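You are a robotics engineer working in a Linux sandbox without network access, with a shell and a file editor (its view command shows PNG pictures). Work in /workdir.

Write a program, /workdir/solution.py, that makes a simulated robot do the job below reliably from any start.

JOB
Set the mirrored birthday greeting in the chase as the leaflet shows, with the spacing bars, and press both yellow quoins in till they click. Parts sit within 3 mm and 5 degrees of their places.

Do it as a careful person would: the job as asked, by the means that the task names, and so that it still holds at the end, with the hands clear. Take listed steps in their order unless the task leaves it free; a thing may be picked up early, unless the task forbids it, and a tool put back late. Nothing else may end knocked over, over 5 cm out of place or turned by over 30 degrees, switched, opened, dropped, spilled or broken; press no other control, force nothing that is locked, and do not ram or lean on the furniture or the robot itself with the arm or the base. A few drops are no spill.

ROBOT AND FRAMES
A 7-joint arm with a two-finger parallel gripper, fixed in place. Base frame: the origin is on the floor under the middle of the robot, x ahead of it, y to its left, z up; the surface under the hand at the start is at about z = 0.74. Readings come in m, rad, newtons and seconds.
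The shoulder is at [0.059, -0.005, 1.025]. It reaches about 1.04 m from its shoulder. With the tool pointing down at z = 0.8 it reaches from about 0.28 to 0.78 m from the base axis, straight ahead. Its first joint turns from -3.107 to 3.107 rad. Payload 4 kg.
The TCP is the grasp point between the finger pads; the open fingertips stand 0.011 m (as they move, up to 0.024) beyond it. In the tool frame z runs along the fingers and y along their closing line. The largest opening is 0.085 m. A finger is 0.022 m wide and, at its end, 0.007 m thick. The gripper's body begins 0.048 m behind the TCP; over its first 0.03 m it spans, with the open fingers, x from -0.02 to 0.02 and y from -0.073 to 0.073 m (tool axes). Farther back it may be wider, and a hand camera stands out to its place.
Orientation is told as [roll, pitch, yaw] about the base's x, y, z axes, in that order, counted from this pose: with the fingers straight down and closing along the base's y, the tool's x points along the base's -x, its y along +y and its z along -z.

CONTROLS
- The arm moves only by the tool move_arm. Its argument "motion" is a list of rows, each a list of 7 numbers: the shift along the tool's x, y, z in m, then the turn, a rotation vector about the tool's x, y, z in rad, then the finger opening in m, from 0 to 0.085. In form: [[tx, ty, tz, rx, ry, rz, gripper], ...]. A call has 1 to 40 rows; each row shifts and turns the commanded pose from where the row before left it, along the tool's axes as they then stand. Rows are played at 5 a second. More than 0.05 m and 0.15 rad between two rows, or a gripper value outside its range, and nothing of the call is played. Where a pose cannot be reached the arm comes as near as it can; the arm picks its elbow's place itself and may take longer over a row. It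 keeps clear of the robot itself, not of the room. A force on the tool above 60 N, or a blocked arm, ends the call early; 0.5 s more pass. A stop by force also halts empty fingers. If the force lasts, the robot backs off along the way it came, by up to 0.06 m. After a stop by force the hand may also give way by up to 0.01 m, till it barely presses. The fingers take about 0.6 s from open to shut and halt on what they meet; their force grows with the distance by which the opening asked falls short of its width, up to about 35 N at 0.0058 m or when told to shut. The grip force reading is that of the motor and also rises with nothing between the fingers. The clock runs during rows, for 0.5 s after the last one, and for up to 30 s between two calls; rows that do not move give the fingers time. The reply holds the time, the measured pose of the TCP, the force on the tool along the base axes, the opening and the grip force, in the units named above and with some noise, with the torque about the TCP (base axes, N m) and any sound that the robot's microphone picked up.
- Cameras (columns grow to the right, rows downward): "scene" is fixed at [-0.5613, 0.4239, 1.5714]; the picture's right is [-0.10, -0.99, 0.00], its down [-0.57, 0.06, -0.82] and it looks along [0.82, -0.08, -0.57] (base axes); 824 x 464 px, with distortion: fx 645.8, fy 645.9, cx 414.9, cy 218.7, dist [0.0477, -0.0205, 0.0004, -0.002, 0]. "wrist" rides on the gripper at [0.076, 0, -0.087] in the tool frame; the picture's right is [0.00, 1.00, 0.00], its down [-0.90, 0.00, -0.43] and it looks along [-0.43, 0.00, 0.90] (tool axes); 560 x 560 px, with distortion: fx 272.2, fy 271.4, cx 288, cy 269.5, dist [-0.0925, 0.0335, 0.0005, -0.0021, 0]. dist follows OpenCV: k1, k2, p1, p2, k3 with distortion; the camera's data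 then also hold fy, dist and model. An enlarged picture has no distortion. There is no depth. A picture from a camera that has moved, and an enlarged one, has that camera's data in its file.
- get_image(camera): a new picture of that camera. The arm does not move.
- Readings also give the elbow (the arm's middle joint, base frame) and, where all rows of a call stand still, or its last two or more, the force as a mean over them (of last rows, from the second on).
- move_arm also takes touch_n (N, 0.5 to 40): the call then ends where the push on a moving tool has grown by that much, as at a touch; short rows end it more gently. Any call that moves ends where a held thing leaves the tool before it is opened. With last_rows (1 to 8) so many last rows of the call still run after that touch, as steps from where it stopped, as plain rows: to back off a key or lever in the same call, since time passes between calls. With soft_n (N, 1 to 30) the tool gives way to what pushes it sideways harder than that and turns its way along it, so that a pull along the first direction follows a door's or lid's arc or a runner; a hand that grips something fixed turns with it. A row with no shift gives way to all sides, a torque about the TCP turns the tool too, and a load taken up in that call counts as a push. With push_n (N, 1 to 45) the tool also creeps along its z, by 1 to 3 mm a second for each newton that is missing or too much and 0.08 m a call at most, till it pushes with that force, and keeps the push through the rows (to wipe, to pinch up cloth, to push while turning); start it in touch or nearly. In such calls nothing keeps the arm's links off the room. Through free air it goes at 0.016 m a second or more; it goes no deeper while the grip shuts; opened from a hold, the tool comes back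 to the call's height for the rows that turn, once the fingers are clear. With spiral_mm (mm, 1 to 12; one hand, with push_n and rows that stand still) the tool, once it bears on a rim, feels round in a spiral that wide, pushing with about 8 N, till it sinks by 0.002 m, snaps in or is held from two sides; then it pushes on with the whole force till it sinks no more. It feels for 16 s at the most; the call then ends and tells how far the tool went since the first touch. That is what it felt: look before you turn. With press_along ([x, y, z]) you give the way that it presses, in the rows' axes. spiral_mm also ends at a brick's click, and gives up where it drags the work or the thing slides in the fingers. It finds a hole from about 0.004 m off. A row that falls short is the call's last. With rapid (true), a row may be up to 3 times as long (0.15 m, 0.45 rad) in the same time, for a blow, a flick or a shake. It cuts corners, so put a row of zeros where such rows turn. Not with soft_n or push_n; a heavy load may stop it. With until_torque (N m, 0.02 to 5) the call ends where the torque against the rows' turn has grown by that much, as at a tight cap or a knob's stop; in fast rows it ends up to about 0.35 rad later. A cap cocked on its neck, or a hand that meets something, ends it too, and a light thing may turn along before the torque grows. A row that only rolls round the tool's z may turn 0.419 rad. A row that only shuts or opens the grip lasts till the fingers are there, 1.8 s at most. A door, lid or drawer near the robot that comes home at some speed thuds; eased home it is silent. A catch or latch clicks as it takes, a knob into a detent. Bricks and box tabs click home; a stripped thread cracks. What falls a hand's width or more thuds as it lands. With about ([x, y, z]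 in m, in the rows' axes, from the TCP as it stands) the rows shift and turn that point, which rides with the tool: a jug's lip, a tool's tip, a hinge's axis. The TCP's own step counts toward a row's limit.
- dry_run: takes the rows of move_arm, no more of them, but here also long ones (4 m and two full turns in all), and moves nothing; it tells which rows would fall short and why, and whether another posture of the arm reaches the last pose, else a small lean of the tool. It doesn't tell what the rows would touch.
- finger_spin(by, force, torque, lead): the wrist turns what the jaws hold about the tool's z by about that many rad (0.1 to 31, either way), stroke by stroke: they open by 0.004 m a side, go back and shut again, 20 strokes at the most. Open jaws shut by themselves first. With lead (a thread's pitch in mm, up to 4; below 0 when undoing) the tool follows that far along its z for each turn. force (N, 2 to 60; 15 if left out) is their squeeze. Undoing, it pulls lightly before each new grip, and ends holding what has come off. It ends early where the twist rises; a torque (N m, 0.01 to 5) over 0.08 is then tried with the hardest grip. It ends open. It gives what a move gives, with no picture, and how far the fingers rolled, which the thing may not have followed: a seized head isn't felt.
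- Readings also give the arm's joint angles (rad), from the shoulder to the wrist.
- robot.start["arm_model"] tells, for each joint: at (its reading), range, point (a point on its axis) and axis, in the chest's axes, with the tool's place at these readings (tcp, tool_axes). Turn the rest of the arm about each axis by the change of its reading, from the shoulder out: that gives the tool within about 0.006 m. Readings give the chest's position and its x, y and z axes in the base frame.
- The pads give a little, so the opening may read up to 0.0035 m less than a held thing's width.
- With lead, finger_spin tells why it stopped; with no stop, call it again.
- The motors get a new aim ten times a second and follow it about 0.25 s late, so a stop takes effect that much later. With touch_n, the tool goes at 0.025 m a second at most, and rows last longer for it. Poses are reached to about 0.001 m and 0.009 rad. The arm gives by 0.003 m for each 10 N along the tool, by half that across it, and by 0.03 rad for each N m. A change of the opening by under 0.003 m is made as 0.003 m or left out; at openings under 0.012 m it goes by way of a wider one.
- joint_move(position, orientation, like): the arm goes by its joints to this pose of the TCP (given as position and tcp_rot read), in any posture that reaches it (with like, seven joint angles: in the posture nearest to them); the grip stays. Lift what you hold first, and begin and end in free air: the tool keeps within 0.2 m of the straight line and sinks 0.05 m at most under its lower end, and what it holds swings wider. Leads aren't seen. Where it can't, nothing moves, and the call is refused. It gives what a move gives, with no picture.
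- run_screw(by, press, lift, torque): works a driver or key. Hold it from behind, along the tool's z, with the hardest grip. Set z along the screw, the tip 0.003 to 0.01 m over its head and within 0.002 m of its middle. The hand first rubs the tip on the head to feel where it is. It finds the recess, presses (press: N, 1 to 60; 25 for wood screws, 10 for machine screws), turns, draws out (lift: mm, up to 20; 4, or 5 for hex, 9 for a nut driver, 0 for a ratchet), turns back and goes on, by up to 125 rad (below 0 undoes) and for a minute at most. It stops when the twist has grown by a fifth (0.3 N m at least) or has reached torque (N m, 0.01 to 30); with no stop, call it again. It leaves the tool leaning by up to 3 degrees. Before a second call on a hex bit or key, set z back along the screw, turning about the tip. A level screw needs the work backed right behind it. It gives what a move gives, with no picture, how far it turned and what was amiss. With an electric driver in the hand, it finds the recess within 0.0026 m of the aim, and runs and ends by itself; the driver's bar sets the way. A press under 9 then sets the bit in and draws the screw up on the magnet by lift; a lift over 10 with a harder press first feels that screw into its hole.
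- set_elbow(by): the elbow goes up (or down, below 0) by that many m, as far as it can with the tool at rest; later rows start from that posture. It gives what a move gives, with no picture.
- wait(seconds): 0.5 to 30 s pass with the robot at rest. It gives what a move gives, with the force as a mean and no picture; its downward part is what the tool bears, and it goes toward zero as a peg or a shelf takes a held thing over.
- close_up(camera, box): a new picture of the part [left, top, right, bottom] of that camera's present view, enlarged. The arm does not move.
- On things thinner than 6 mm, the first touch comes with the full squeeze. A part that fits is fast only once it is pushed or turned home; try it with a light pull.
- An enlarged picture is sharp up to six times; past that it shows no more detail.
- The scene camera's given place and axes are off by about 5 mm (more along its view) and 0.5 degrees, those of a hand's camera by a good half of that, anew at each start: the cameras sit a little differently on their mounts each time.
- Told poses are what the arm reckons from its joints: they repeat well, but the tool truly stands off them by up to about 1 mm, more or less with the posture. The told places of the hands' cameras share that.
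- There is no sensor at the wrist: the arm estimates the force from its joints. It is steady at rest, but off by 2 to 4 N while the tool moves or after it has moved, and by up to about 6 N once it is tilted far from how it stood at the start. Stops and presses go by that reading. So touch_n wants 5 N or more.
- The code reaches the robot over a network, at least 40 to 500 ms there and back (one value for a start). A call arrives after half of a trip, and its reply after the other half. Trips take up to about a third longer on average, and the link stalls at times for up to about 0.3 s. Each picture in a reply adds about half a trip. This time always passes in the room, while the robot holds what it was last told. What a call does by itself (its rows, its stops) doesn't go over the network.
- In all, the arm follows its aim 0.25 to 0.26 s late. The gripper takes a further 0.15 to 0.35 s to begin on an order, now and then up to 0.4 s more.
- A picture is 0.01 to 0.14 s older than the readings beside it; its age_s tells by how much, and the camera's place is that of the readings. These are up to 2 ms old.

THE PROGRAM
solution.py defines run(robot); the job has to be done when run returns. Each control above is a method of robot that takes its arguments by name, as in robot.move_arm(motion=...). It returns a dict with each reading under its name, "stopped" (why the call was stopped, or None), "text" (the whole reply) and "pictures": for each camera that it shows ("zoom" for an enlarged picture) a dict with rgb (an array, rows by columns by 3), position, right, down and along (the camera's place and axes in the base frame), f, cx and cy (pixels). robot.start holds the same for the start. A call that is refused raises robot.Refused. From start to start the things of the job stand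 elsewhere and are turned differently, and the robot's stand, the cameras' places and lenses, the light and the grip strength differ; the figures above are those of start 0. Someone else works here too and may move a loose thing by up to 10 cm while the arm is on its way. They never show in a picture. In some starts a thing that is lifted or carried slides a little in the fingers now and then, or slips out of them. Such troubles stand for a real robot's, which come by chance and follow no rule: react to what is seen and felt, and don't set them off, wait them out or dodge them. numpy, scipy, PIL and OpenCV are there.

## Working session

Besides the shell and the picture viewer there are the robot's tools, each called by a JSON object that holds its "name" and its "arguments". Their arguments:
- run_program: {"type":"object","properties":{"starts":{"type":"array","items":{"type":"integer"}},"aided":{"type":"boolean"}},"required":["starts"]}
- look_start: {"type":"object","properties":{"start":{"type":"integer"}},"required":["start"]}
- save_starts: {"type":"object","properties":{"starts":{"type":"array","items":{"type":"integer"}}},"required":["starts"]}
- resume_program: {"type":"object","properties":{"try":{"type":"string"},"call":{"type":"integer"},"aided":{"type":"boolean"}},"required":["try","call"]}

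Start 0 reads:
time_s: 0.0
position: [0.4699, 0.1331, 0.9896]
tcp_rot: [-0.001, 0.002, -0.002]
ft_force: [0.0, 0.0, 0.0]
ft_torque: [0.0, 0.0, 0.0]
width: 0.0851
grip_force: 0.0
joint angles: [-0.257, 0.475, -0.85, 1.604, 0.374, 1.234, 2.475]
elbow: [0.24, -0.0549, 1.4011]
chest position: [0.0, 0.0001, 1.0248]
chest axes: [[1.0, 0.0, 0.0], [0.0, 1.0, 0.0], [0.0, 0.0, 1.0]]
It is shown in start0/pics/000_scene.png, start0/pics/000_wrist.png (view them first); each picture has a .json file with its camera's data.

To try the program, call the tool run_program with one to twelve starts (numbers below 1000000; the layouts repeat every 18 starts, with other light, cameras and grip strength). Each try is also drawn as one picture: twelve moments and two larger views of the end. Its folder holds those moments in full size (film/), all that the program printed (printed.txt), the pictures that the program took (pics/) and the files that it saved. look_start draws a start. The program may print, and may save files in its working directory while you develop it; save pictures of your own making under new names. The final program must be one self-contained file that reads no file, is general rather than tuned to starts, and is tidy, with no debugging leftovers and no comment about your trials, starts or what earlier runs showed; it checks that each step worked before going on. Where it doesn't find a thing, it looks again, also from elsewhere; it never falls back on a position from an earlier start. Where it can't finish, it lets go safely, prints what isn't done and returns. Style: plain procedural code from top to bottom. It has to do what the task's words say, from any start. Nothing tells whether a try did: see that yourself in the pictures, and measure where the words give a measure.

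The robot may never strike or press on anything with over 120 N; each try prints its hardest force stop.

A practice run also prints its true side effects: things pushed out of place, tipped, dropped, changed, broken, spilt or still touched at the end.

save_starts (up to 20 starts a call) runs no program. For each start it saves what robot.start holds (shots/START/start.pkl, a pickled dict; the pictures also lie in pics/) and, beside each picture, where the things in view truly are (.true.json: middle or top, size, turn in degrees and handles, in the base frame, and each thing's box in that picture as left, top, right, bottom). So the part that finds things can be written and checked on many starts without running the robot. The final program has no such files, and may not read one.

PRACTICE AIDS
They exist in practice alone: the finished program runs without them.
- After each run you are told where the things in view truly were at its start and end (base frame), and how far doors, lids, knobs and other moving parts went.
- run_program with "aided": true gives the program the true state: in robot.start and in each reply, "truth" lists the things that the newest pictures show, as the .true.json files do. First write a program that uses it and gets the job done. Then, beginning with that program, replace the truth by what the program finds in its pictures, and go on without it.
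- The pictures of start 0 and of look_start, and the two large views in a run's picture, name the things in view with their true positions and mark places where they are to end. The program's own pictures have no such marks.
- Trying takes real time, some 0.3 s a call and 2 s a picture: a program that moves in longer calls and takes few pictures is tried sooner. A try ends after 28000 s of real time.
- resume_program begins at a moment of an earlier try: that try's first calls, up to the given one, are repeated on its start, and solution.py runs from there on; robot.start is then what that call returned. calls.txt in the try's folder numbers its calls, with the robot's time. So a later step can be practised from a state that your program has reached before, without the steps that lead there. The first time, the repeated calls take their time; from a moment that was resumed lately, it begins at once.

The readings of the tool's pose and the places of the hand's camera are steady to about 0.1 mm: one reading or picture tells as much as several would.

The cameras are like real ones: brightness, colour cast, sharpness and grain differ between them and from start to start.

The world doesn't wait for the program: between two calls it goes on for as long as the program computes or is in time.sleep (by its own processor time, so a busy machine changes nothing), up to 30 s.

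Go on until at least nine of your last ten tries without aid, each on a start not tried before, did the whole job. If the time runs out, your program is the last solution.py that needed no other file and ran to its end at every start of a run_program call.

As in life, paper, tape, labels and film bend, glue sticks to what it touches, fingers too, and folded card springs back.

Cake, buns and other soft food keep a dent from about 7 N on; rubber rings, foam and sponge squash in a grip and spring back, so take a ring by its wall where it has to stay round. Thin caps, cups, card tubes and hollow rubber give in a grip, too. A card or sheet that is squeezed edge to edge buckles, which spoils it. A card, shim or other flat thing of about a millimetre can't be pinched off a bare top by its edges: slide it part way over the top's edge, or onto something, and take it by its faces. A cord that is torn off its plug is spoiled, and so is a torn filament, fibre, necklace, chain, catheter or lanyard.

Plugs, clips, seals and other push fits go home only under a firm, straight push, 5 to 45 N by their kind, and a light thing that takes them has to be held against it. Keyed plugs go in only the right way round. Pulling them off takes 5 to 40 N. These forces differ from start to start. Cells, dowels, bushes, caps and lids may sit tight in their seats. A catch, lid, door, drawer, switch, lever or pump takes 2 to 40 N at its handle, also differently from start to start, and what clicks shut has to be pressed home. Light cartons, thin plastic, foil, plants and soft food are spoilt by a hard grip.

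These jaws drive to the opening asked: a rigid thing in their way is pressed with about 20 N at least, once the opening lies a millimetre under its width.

```bash
cd /workdir; ls -laR . | head -50; cat start0/pics/*.json
```

```text
.:
total 16
drwxr-xr-x  4 agent agent 4096 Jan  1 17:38 .
drwxr-xr-x 22 root  root  4096 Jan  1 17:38 ..
drwxr-xr-x  2 agent agent 4096 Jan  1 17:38 pics
drwxr-xr-x  3 agent agent 4096 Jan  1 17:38 start0

./pics:
total 8
drwxr-xr-x 2 agent agent 4096 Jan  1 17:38 .
drwxr-xr-x 4 agent agent 4096 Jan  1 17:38 ..

./start0:
total 12
drwxr-xr-x 3 agent agent 4096 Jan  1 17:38 .
drwxr-xr-x 4 agent agent 4096 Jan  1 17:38 ..
drwxr-xr-x 2 agent agent 4096 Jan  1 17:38 pics

./start0/pics:
total 968
drwxr-xr-x 2 agent agent   4096 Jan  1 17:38 .
drwxr-xr-x 3 agent agent   4096 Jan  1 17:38 ..
-rw-r--r-- 1 agent agent    278 Jan  1  1970 000_scene.json
-rw-r--r-- 1 agent agent 529550 Jan  1  1970 000_scene.png
-rw-r--r-- 1 agent agent    276 Jan  1  1970 000_wrist.json
-rw-r--r-- 1 agent agent 442085 Jan  1  1970 000_wrist.png
{"position": [-0.5613, 0.4239, 1.5714], "right": [-0.1015, -0.9948, 0.0], "down": [-0.5697, 0.0581, -0.8198], "along": [0.8156, -0.0832, -0.5727], "f": 645.8, "cx": 414.9, "cy": 218.7, "fy": 645.9, "dist": [0.0477, -0.0205, 0.0004, -0.002, 0], "model": "radial", "age_s": 0.095}{"position": [0.3931, 0.1336, 1.0766], "right": [0.0009, 1.0, -0.0005], "down": [0.9027, -0.0006, 0.4304], "along": [0.4304, -0.0008, -0.9027], "f": 272.2, "cx": 288.0, "cy": 269.5, "fy": 271.4, "dist": [-0.0925, 0.0335, 0.0005, -0.0021, 0], "model": "radial", "age_s": 0.075}
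```

View /workdir/start0/pics/000_scene.png

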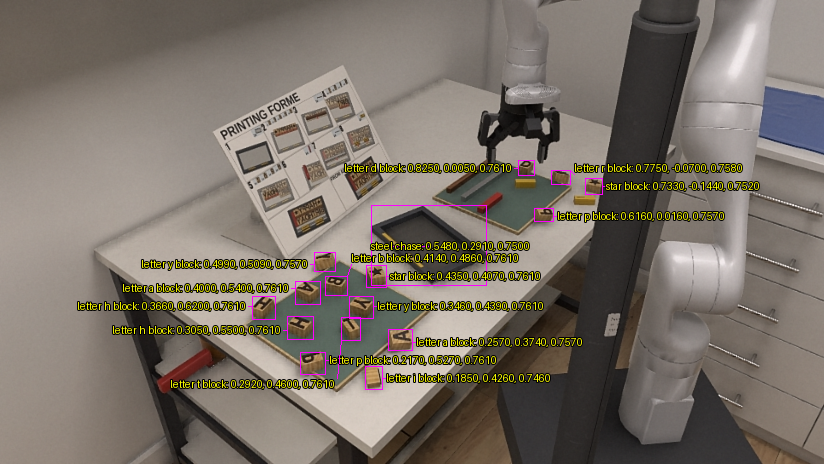

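View /workdir/start0/pics/000_wrist.png

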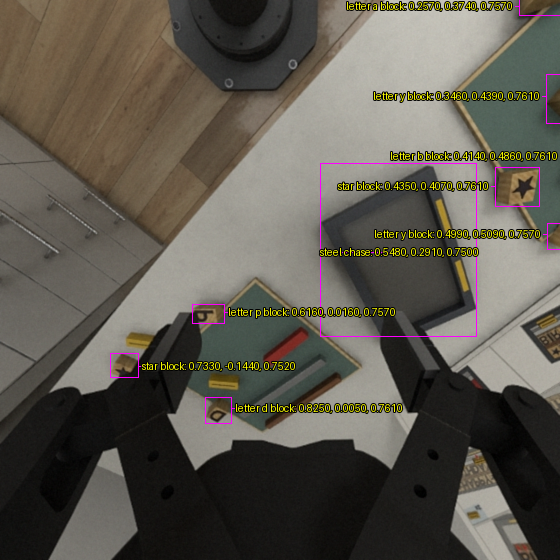

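{"name": "save_starts", "arguments": {"starts": [0,1,2,3,4,5,6,7,8,9,10,11,12,13,14,15,16,17]}}

```text
shots/0: start.pkl, pics/000_scene.true.json, pics/000_wrist.true.json
shots/1: start.pkl, pics/000_scene.true.json, pics/000_wrist.true.json
shots/2: start.pkl, pics/000_scene.true.json, pics/000_wrist.true.json
shots/3: start.pkl, pics/000_scene.true.json, pics/000_wrist.true.json
shots/4: start.pkl, pics/000_scene.true.json, pics/000_wrist.true.json
shots/5: start.pkl, pics/000_scene.true.json, pics/000_wrist.true.json
shots/6: start.pkl, pics/000_scene.true.json, pics/000_wrist.true.json
shots/7: start.pkl, pics/000_scene.true.json, pics/000_wrist.true.json
shots/8: start.pkl, pics/000_scene.true.json, pics/000_wrist.true.json
shots/9: start.pkl, pics/000_scene.true.json, pics/000_wrist.true.json
shots/10: start.pkl, pics/000_scene.true.json, pics/000_wrist.true.json
shots/11: start.pkl, pics/000_scene.true.json, pics/000_wrist.true.json
shots/12: start.pkl, pics/000_scene.true.json, pics/000_wrist.true.json
shots/13: start.pkl, pics/000_scene.true.json, pics/000_wrist.true.json
shots/14: start.pkl, pics/000_scene.true.json, pics/000_wrist.true.json
shots/15: start.pkl, pics/000_scene.true.json, pics/000_wrist.true.json
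shots/16: start.pkl, pics/000_scene.true.json, pics/000_wrist.true.json
shots/17: start.pkl, pics/000_scene.true.json, pics/000_wrist.true.json
```

```bash
cd /workdir; nproc; free -g; python3 -c "import cv2, scipy, numpy, sys; print(cv2.__version__, scipy.__version__, numpy.__version__, sys.version)"; pip list 2>/dev/null
```

```text
2
               total        used        free      shared  buff/cache   available
Mem:               3           0           3           0           0           3
Swap:              0           0           0
4.12.0 1.16.1 2.3.5 3.13.15 (main, Aug  5 2026, 12:25:43) [GCC 15.3.0]
```

```bash
cd /workdir; ls -R shots/0; python3 - <<'E'
import json,pickle
d=pickle.load(open('shots/0/start.pkl','rb'))
for k,v in d.items():
    if k!='pictures': print(k,':',v)
for k,v in d['pictures'].items(): print(k,{a:(b if a!='rgb' else b.shape) for a,b in v.items()})
print(open('shots/0/pics/000_scene.true.json').read())
print(open('shots/0/pics/000_wrist.true.json').read())
E
```

```text
shots/0:
pics
start.pkl

shots/0/pics:
000_scene.json
000_scene.png
000_scene.true.json
000_wrist.json
000_wrist.png
000_wrist.true.json
stopped : None
text : time_s: 0.0
position: [0.4699, 0.1331, 0.9896]
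tcp_rot: [-0.001, 0.002, -0.002]
ft_force: [0.0, 0.0, 0.0]
ft_torque: [0.0, 0.0, 0.0]
width: 0.0851
grip_force: 0.0
joint angles: [-0.257, 0.475, -0.85, 1.604, 0.374, 1.234, 2.475]
elbow: [0.24, -0.0549, 1.4011]
chest position: [0.0, 0.0001, 1.0248]
chest axes: [[1.0, 0.0, 0.0], [0.0, 1.0, 0.0], [0.0, 0.0, 1.0]]
time_s : 0.0
position : [0.4699, 0.1331, 0.9896]
tcp_rot : [-0.001, 0.002, -0.002]
ft_force : [0.0, 0.0, 0.0]
ft_torque : [0.0, 0.0, 0.0]
width : 0.0851
grip_force : 0.0
joint angles : [-0.257, 0.475, -0.85, 1.604, 0.374, 1.234, 2.475]
elbow : [0.24, -0.0549, 1.4011]
chest position : [0.0, 0.0001, 1.0248]
chest axes : [[1.0, 0.0, 0.0], [0.0, 1.0, 0.0], [0.0, 0.0, 1.0]]
arm_model : {'at': [-0.25621, 0.47543, -0.85067, 1.60431, 0.37385, 1.23465, 2.47523], 'range': [[-3.05433, 3.05433], [-2.19911, 2.19911], [-3.05433, 3.05433], [0.03491, 2.53073], [-3.05433, 3.05433], [-2.04204, 2.04204], [-3.05433, 3.05433]], 'point': [[0.06, 0.0, -0.1284], [0.0586, -0.0052, 0.0], [0.1502, -0.0358, 0.1871], [0.2403, -0.055, 0.3763], [0.3919, 0.0715, 0.3094], [0.4705, 0.1333, 0.2743], [0.4702, 0.1332, 0.1068]], 'axis': [[0.0, 0.0, 1.0], [0.2534, 0.9674, 0.0], [-0.4428, 0.116, -0.8891], [-0.4795, 0.8073, 0.3441], [-0.7424, -0.5822, 0.3315], [-0.6173, 0.7868, -0.0005], [0.0011, 0.0015, 1.0]], 'slides': [False, False, False, False, False, False, False], 'tcp': [0.47, 0.133, -0.0352], 'tool_axes': [[-1.0, 0.0011, 0.0011], [0.0011, 1.0, -0.0015], [-0.0011, -0.0015, -1.0]]}
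scene {'position': array([-0.5613,  0.4239,  1.5714]), 'right': array([-0.1015, -0.9948,  0.    ]), 'down': array([-0.5697,  0.0581, -0.8198]), 'along': array([ 0.8156, -0.0832, -0.5727]), 'f': 645.8, 'cx': 414.9, 'cy': 218.7, 'fy': 645.9, 'dist': array([ 0.0477, -0.0205,  0.0004, -0.002 ,  0.    ]), 'model': 'radial', 'age_s': 0.095, 'rgb': (464, 824, 3)}
wrist {'position': array([0.3931, 0.1336, 1.0766]), 'right': array([ 9.e-04,  1.e+00, -5.e-04]), 'down': array([ 9.027e-01, -6.000e-04,  4.304e-01]), 'along': array([ 4.304e-01, -8.000e-04, -9.027e-01]), 'f': 272.2, 'cx': 288.0, 'cy': 269.5, 'fy': 271.4, 'dist': array([-0.0925,  0.0335,  0.0005, -0.0021,  0.    ]), 'model': 'radial', 'age_s': 0.075, 'rgb': (560, 560, 3)}
{"time_s": 0.0, "things": [{"name": "steel chase", "centre": [0.548, 0.291, 0.75], "size": [0.225, 0.143, 0.02], "yaw": -151.0, "tilt": 0, "foot_top_z": [0.74, 0.76], "box": [371, 205, 486, 285]}, {"name": "star block", "centre": [0.733, -0.144, 0.752], "size": [0.03, 0.036, 0.023], "yaw": 148.0, "tilt": 0, "foot_top_z": [0.74, 0.763], "box": [585, 178, 602, 194]}, {"name": "letter h block", "centre": [0.305, 0.55, 0.761], "size": [0.024, 0.036, 0.023], "yaw": -32.0, "tilt": 0, "foot_top_z": [0.749, 0.772], "box": [287, 316, 313, 339]}, {"name": "letter a block", "centre": [0.257, 0.374, 0.757], "size": [0.027, 0.036, 0.023], "yaw": 6.0, "tilt": 17, "foot_top_z": [0.74, 0.774], "box": [388, 329, 412, 350]}, {"name": "letter p block", "centre": [0.217, 0.527, 0.761], "size": [0.021, 0.036, 0.023], "yaw": 13.0, "tilt": 0, "foot_top_z": [0.749, 0.772], "box": [300, 352, 325, 374]}, {"name": "letter p block", "centre": [0.616, 0.016, 0.757], "size": [0.021, 0.036, 0.023], "yaw": -176.0, "tilt": 19, "foot_top_z": [0.74, 0.774], "box": [534, 208, 553, 221]},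 {"name": "letter y block", "centre": [0.346, 0.439, 0.761], "size": [0.026, 0.036, 0.023], "yaw": 148.0, "tilt": 0, "foot_top_z": [0.749, 0.772], "box": [349, 296, 373, 318]}, {"name": "star block", "centre": [0.435, 0.407, 0.761], "size": [0.03, 0.036, 0.023], "yaw": -79.0, "tilt": 0, "foot_top_z": [0.749, 0.772], "box": [366, 265, 386, 287]}, {"name": "letter b block", "centre": [0.414, 0.486, 0.761], "size": [0.022, 0.036, 0.023], "yaw": -25.0, "tilt": 0, "foot_top_z": [0.749, 0.772], "box": [325, 276, 347, 295]}, {"name": "letter i block", "centre": [0.185, 0.426, 0.746], "size": [0.012, 0.036, 0.023], "yaw": 41.0, "tilt": 90, "foot_top_z": [0.74, 0.752], "box": [365, 366, 382, 389]}, {"name": "letter r block", "centre": [0.775, -0.07, 0.758], "size": [0.023, 0.036, 0.023], "yaw": 3.0, "tilt": 20, "foot_top_z": [0.74, 0.776], "box": [551, 170, 570, 184]}, {"name": "letter t block", "centre": [0.292, 0.46, 0.761], "size": [0.02, 0.036, 0.023], "yaw": -66.0, "tilt": 0, "foot_top_z": [0.749, 0.772], "box": [341, 317, 360, 340]}, {"name": "letter h block", "centre": [0.366, 0.62, 0.761], "size": [0.024, 0.036, 0.023], "yaw": 60.0, "tilt": 0, "foot_top_z": [0.749, 0.772], "box": [252, 296, 275, 319]}, {"name": "letter d block", "centre": [0.825, 0.005, 0.761], "size": [0.025, 0.036, 0.023], "yaw": 51.0, "tilt": 0, "foot_top_z": [0.749, 0.772], "box": [518, 160, 534, 175]}, {"name": "letter a block", "centre": [0.4, 0.54, 0.761], "size": [0.027, 0.036, 0.023], "yaw": 140.0, "tilt": 0, "foot_top_z": [0.749, 0.772], "box": [295, 281, 320, 304]}, {"name": "letter y block", "centre": [0.499, 0.509, 0.757], "size": [0.026, 0.036, 0.023], "yaw": 175.0, "tilt": 17, "foot_top_z": [0.74, 0.775], "box": [314, 252, 335, 271]}]}
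{"time_s": 0.0, "things": [{"name": "steel chase", "centre": [0.548, 0.291, 0.75], "size": [0.225, 0.143, 0.02], "yaw": -151.0, "tilt": 0, "foot_top_z": [0.74, 0.76], "box": [320, 163, 476, 336]}, {"name": "star block", "centre": [0.733, -0.144, 0.752], "size": [0.03, 0.036, 0.023], "yaw": 148.0, "tilt": 0, "foot_top_z": [0.74, 0.763], "box": [110, 353, 138, 377]}, {"name": "letter h block", "centre": [0.305, 0.55, 0.761], "size": [0.024, 0.036, 0.023], "yaw": -32.0, "tilt": 0, "foot_top_z": [0.749, 0.772]}, {"name": "letter a block", "centre": [0.257, 0.374, 0.757], "size": [0.027, 0.036, 0.023], "yaw": 6.0, "tilt": 17, "foot_top_z": [0.74, 0.774], "box": [519, -37, 594, 15]}, {"name": "letter p block", "centre": [0.217, 0.527, 0.761], "size": [0.021, 0.036, 0.023], "yaw": 13.0, "tilt": 0, "foot_top_z": [0.749, 0.772]}, {"name": "letter p block", "centre": [0.616, 0.016, 0.757], "size": [0.021, 0.036, 0.023], "yaw": -176.0, "tilt": 19, "foot_top_z": [0.74, 0.774], "box": [192, 304, 224, 323]}, {"name": "letter y block", "centre": [0.346, 0.439, 0.761], "size": [0.026, 0.036, 0.023], "yaw": 148.0, "tilt": 0, "foot_top_z": [0.749, 0.772], "box": [546, 74, 581, 123]}, {"name": "star block", "centre": [0.435, 0.407, 0.761], "size": [0.03, 0.036, 0.023], "yaw": -79.0, "tilt": 0, "foot_top_z": [0.749, 0.772], "box": [495, 167, 539, 206]}, {"name": "letter b block", "centre": [0.414, 0.486, 0.761], "size": [0.022, 0.036, 0.023], "yaw": -25.0, "tilt": 0, "foot_top_z": [0.749, 0.772], "box": [561, 152, 579, 181]}, {"name": "letter i block", "centre": [0.185, 0.426, 0.746], "size": [0.012, 0.036, 0.023], "yaw": 41.0, "tilt": 90, "foot_top_z": [0.74, 0.752]}, {"name": "letter r block", "centre": [0.775, -0.07, 0.758], "size": [0.023, 0.036, 0.023], "yaw": 3.0, "tilt": 20, "foot_top_z":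 [0.74, 0.776]}, {"name": "letter t block", "centre": [0.292, 0.46, 0.761], "size": [0.02, 0.036, 0.023], "yaw": -66.0, "tilt": 0, "foot_top_z": [0.749, 0.772]}, {"name": "letter h block", "centre": [0.366, 0.62, 0.761], "size": [0.024, 0.036, 0.023], "yaw": 60.0, "tilt": 0, "foot_top_z": [0.749, 0.772]}, {"name": "letter d block", "centre": [0.825, 0.005, 0.761], "size": [0.025, 0.036, 0.023], "yaw": 51.0, "tilt": 0, "foot_top_z": [0.749, 0.772], "box": [205, 397, 231, 423]}, {"name": "letter a block", "centre": [0.4, 0.54, 0.761], "size": [0.027, 0.036, 0.023], "yaw": 140.0, "tilt": 0, "foot_top_z": [0.749, 0.772]}, {"name": "letter y block", "centre": [0.499, 0.509, 0.757], "size": [0.026, 0.036, 0.023], "yaw": 175.0, "tilt": 17, "foot_top_z": [0.74, 0.775], "box": [547, 223, 579, 249]}]}
```

{"name": "look_start", "arguments": {"start": 1}}

```text
time_s: 0.0
position: [0.543, -0.0117, 0.9963]
tcp_rot: [0.002, 0.0, 0.002]
ft_force: [0.0, 0.0, 0.0]
ft_torque: [0.0, 0.0, 0.0]
width: 0.0852
grip_force: 0.0
joint angles: [-0.562, 0.627, -0.942, 1.408, 0.504, 1.36, 2.751]
elbow: [0.261, -0.1359, 1.3688]
chest position: [-0.0, -0.0001, 1.0248]
chest axes: [[1.0, 0.0004, 0.0], [-0.0004, 1.0, 0.0], [0.0, 0.0, 1.0]]
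pictures: runs/002_start1/pics/000_scene.png, runs/002_start1/pics/000_wrist.png
```

```bash
cd /workdir; mkdir -p v; python3 - <<'E'
import cv2,numpy as np
for k in range(3):
    ims=[cv2.imread(f'shots/{i}/pics/000_scene.png') for i in range(6*k,6*k+6)]
    print([i.shape for i in ims])
    ims=[cv2.resize(i,(824,464)) for i in ims]
    cv2.imwrite(f'v/sc{k}.png',np.vstack([np.hstack(ims[j:j+2]) for j in (0,2,4)]))
E
```

```text
[(464, 824, 3), (464, 824, 3), (464, 824, 3), (464, 824, 3), (464, 824, 3), (464, 824, 3)]
[(464, 824, 3), (464, 824, 3), (464, 824, 3), (464, 824, 3), (464, 824, 3), (464, 824, 3)]
[(464, 824, 3), (464, 824, 3), (464, 824, 3), (464, 824, 3), (464, 824, 3), (464, 824, 3)]
```

View /workdir/v/sc0.png

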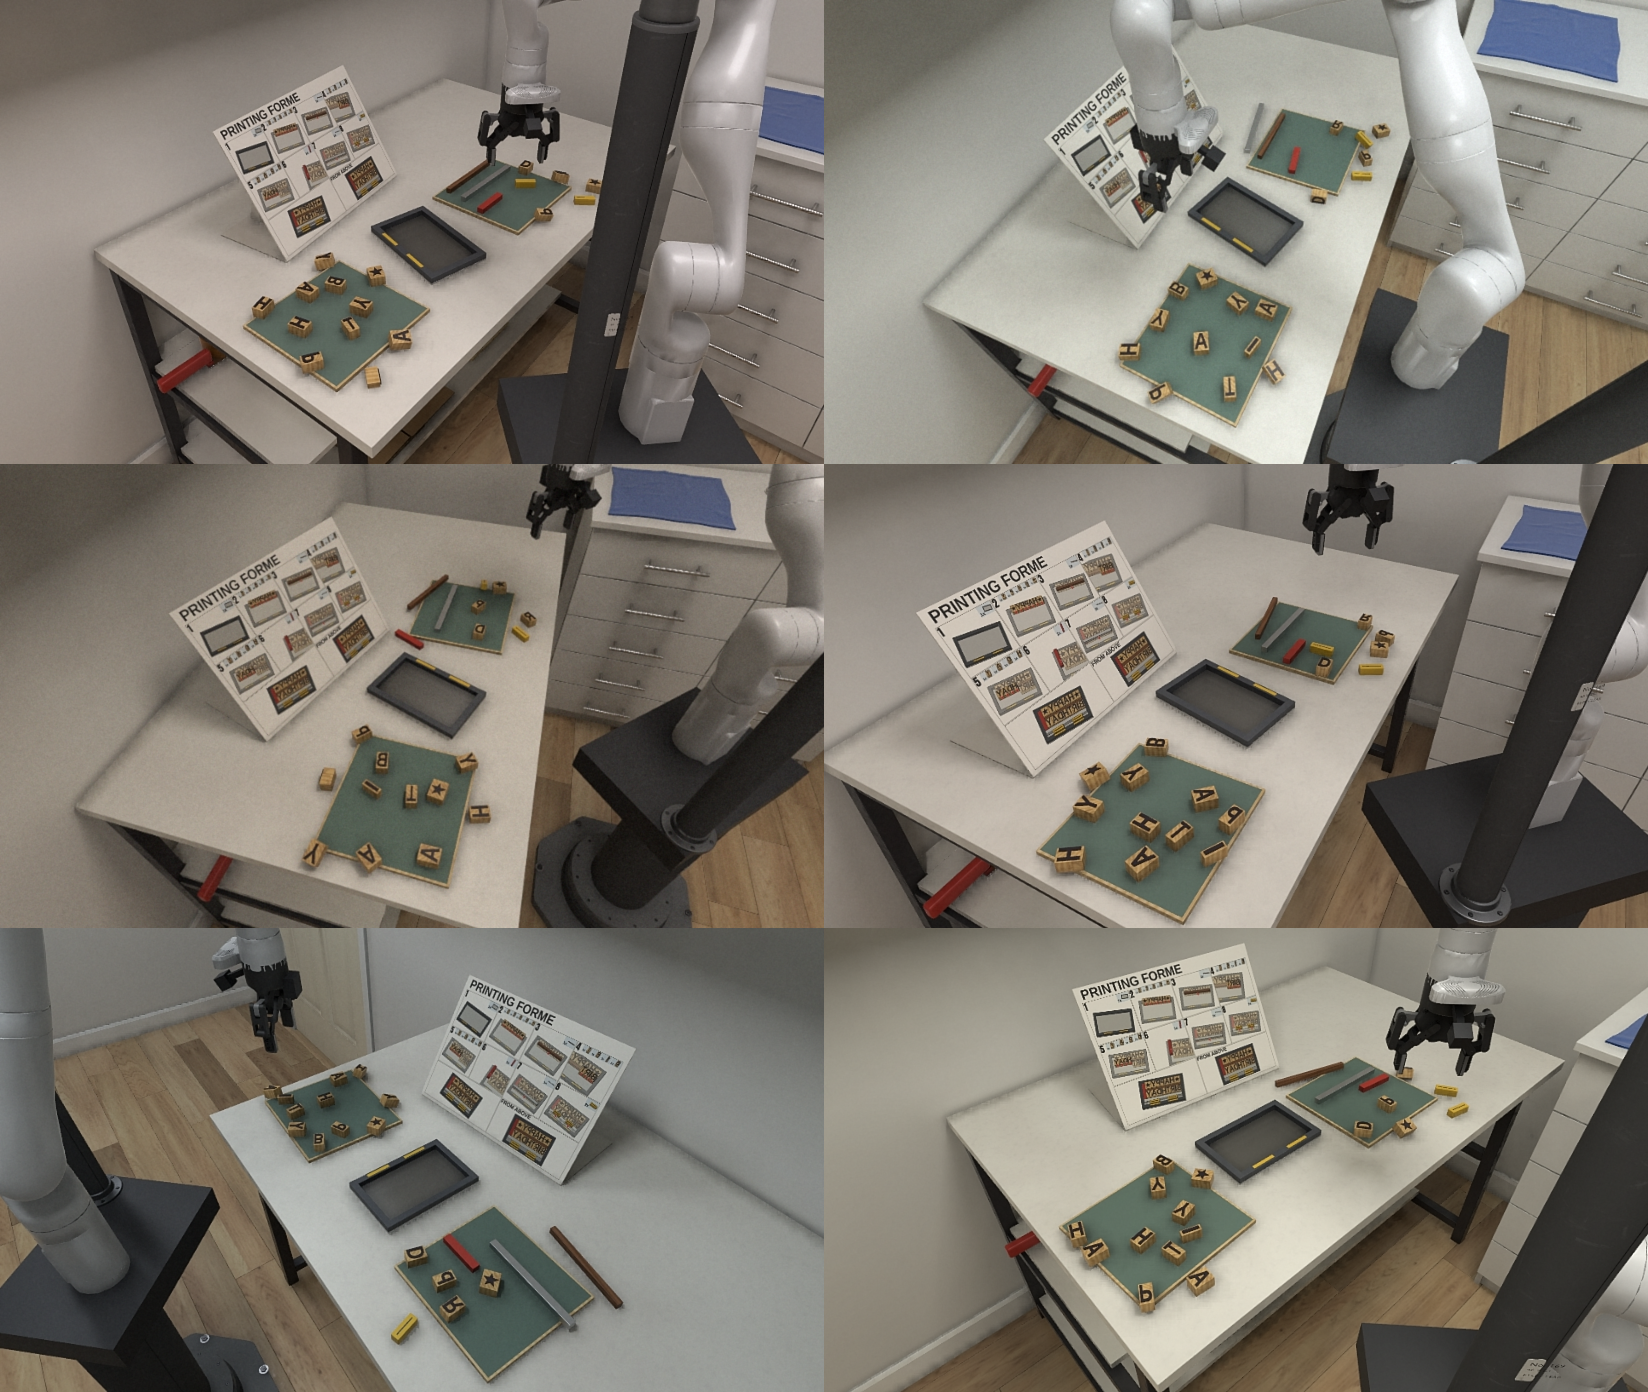

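View /workdir/v/sc1.png

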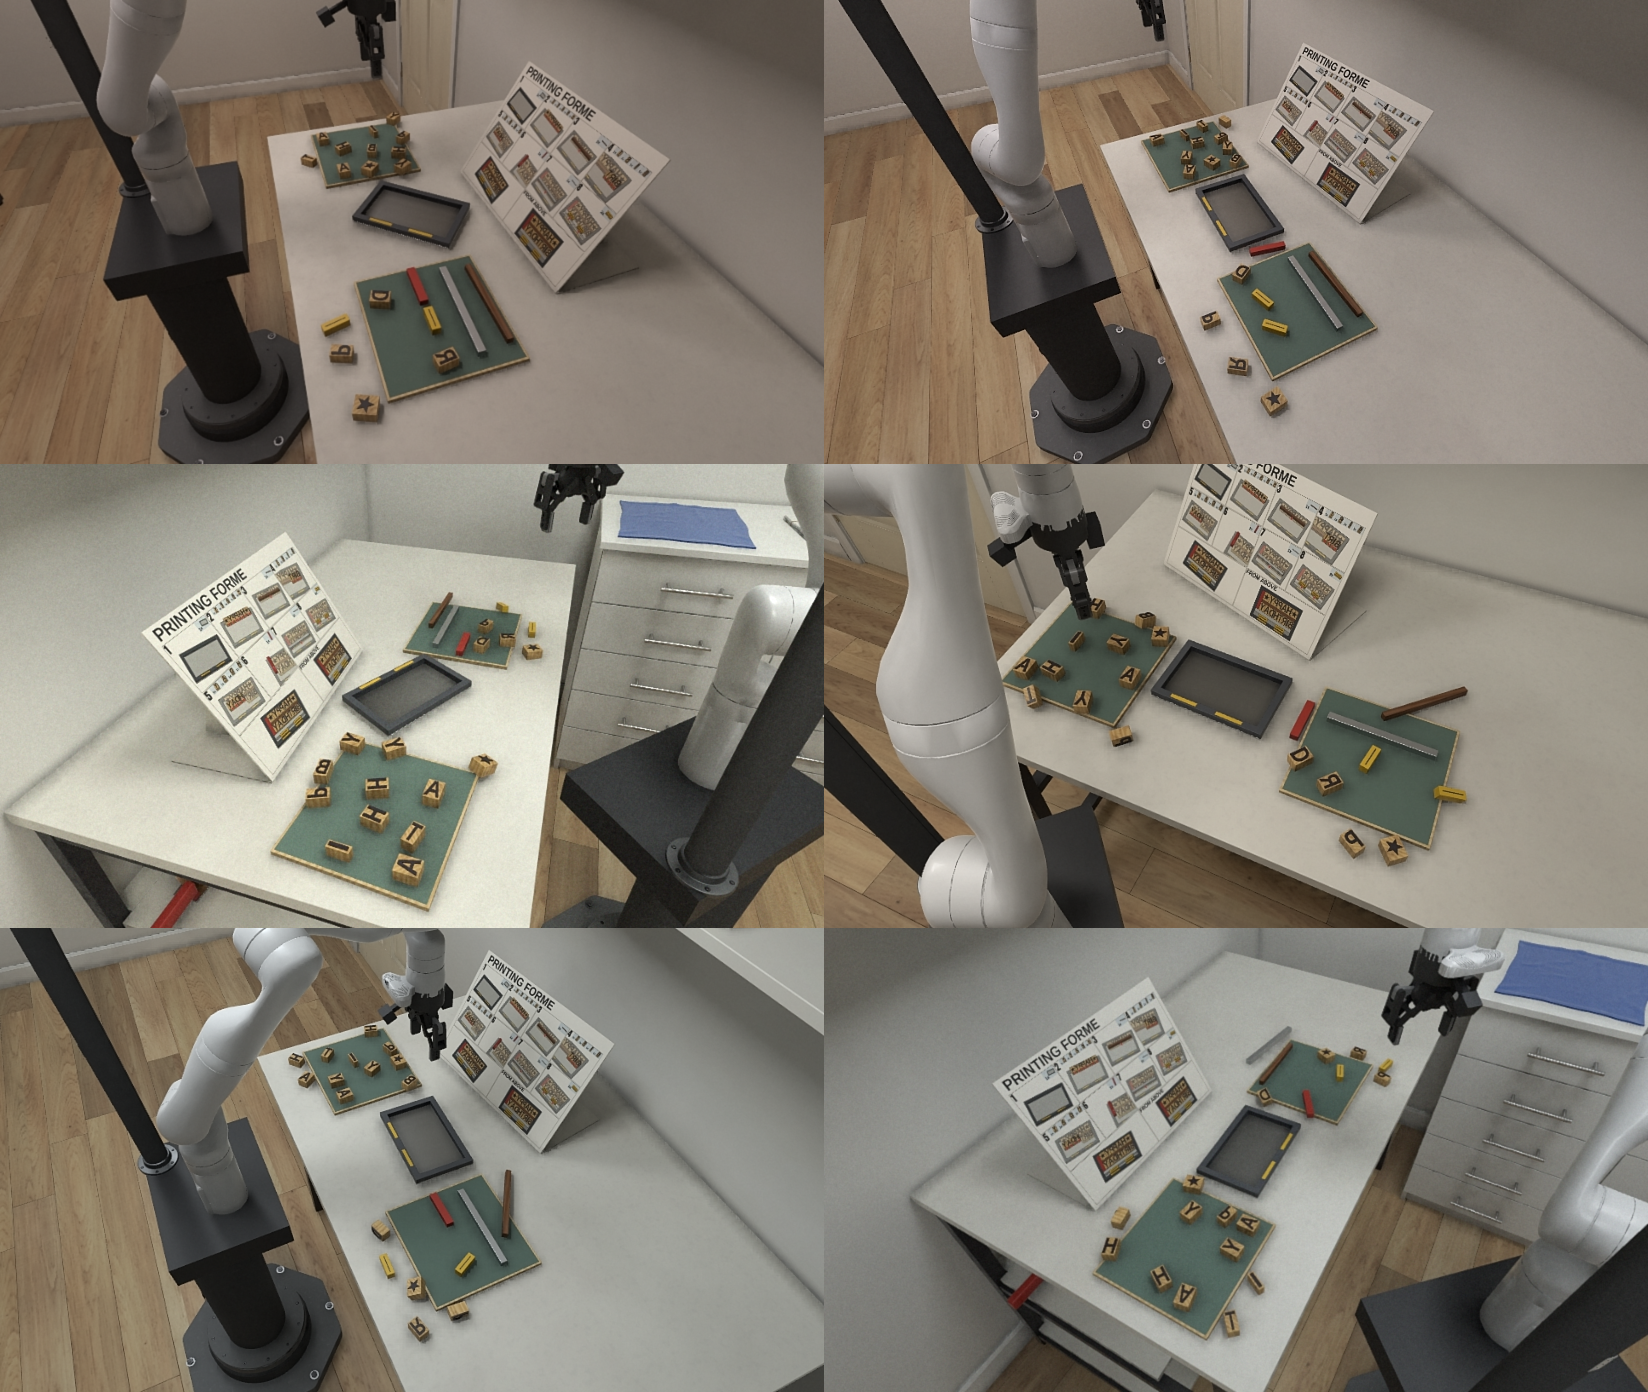

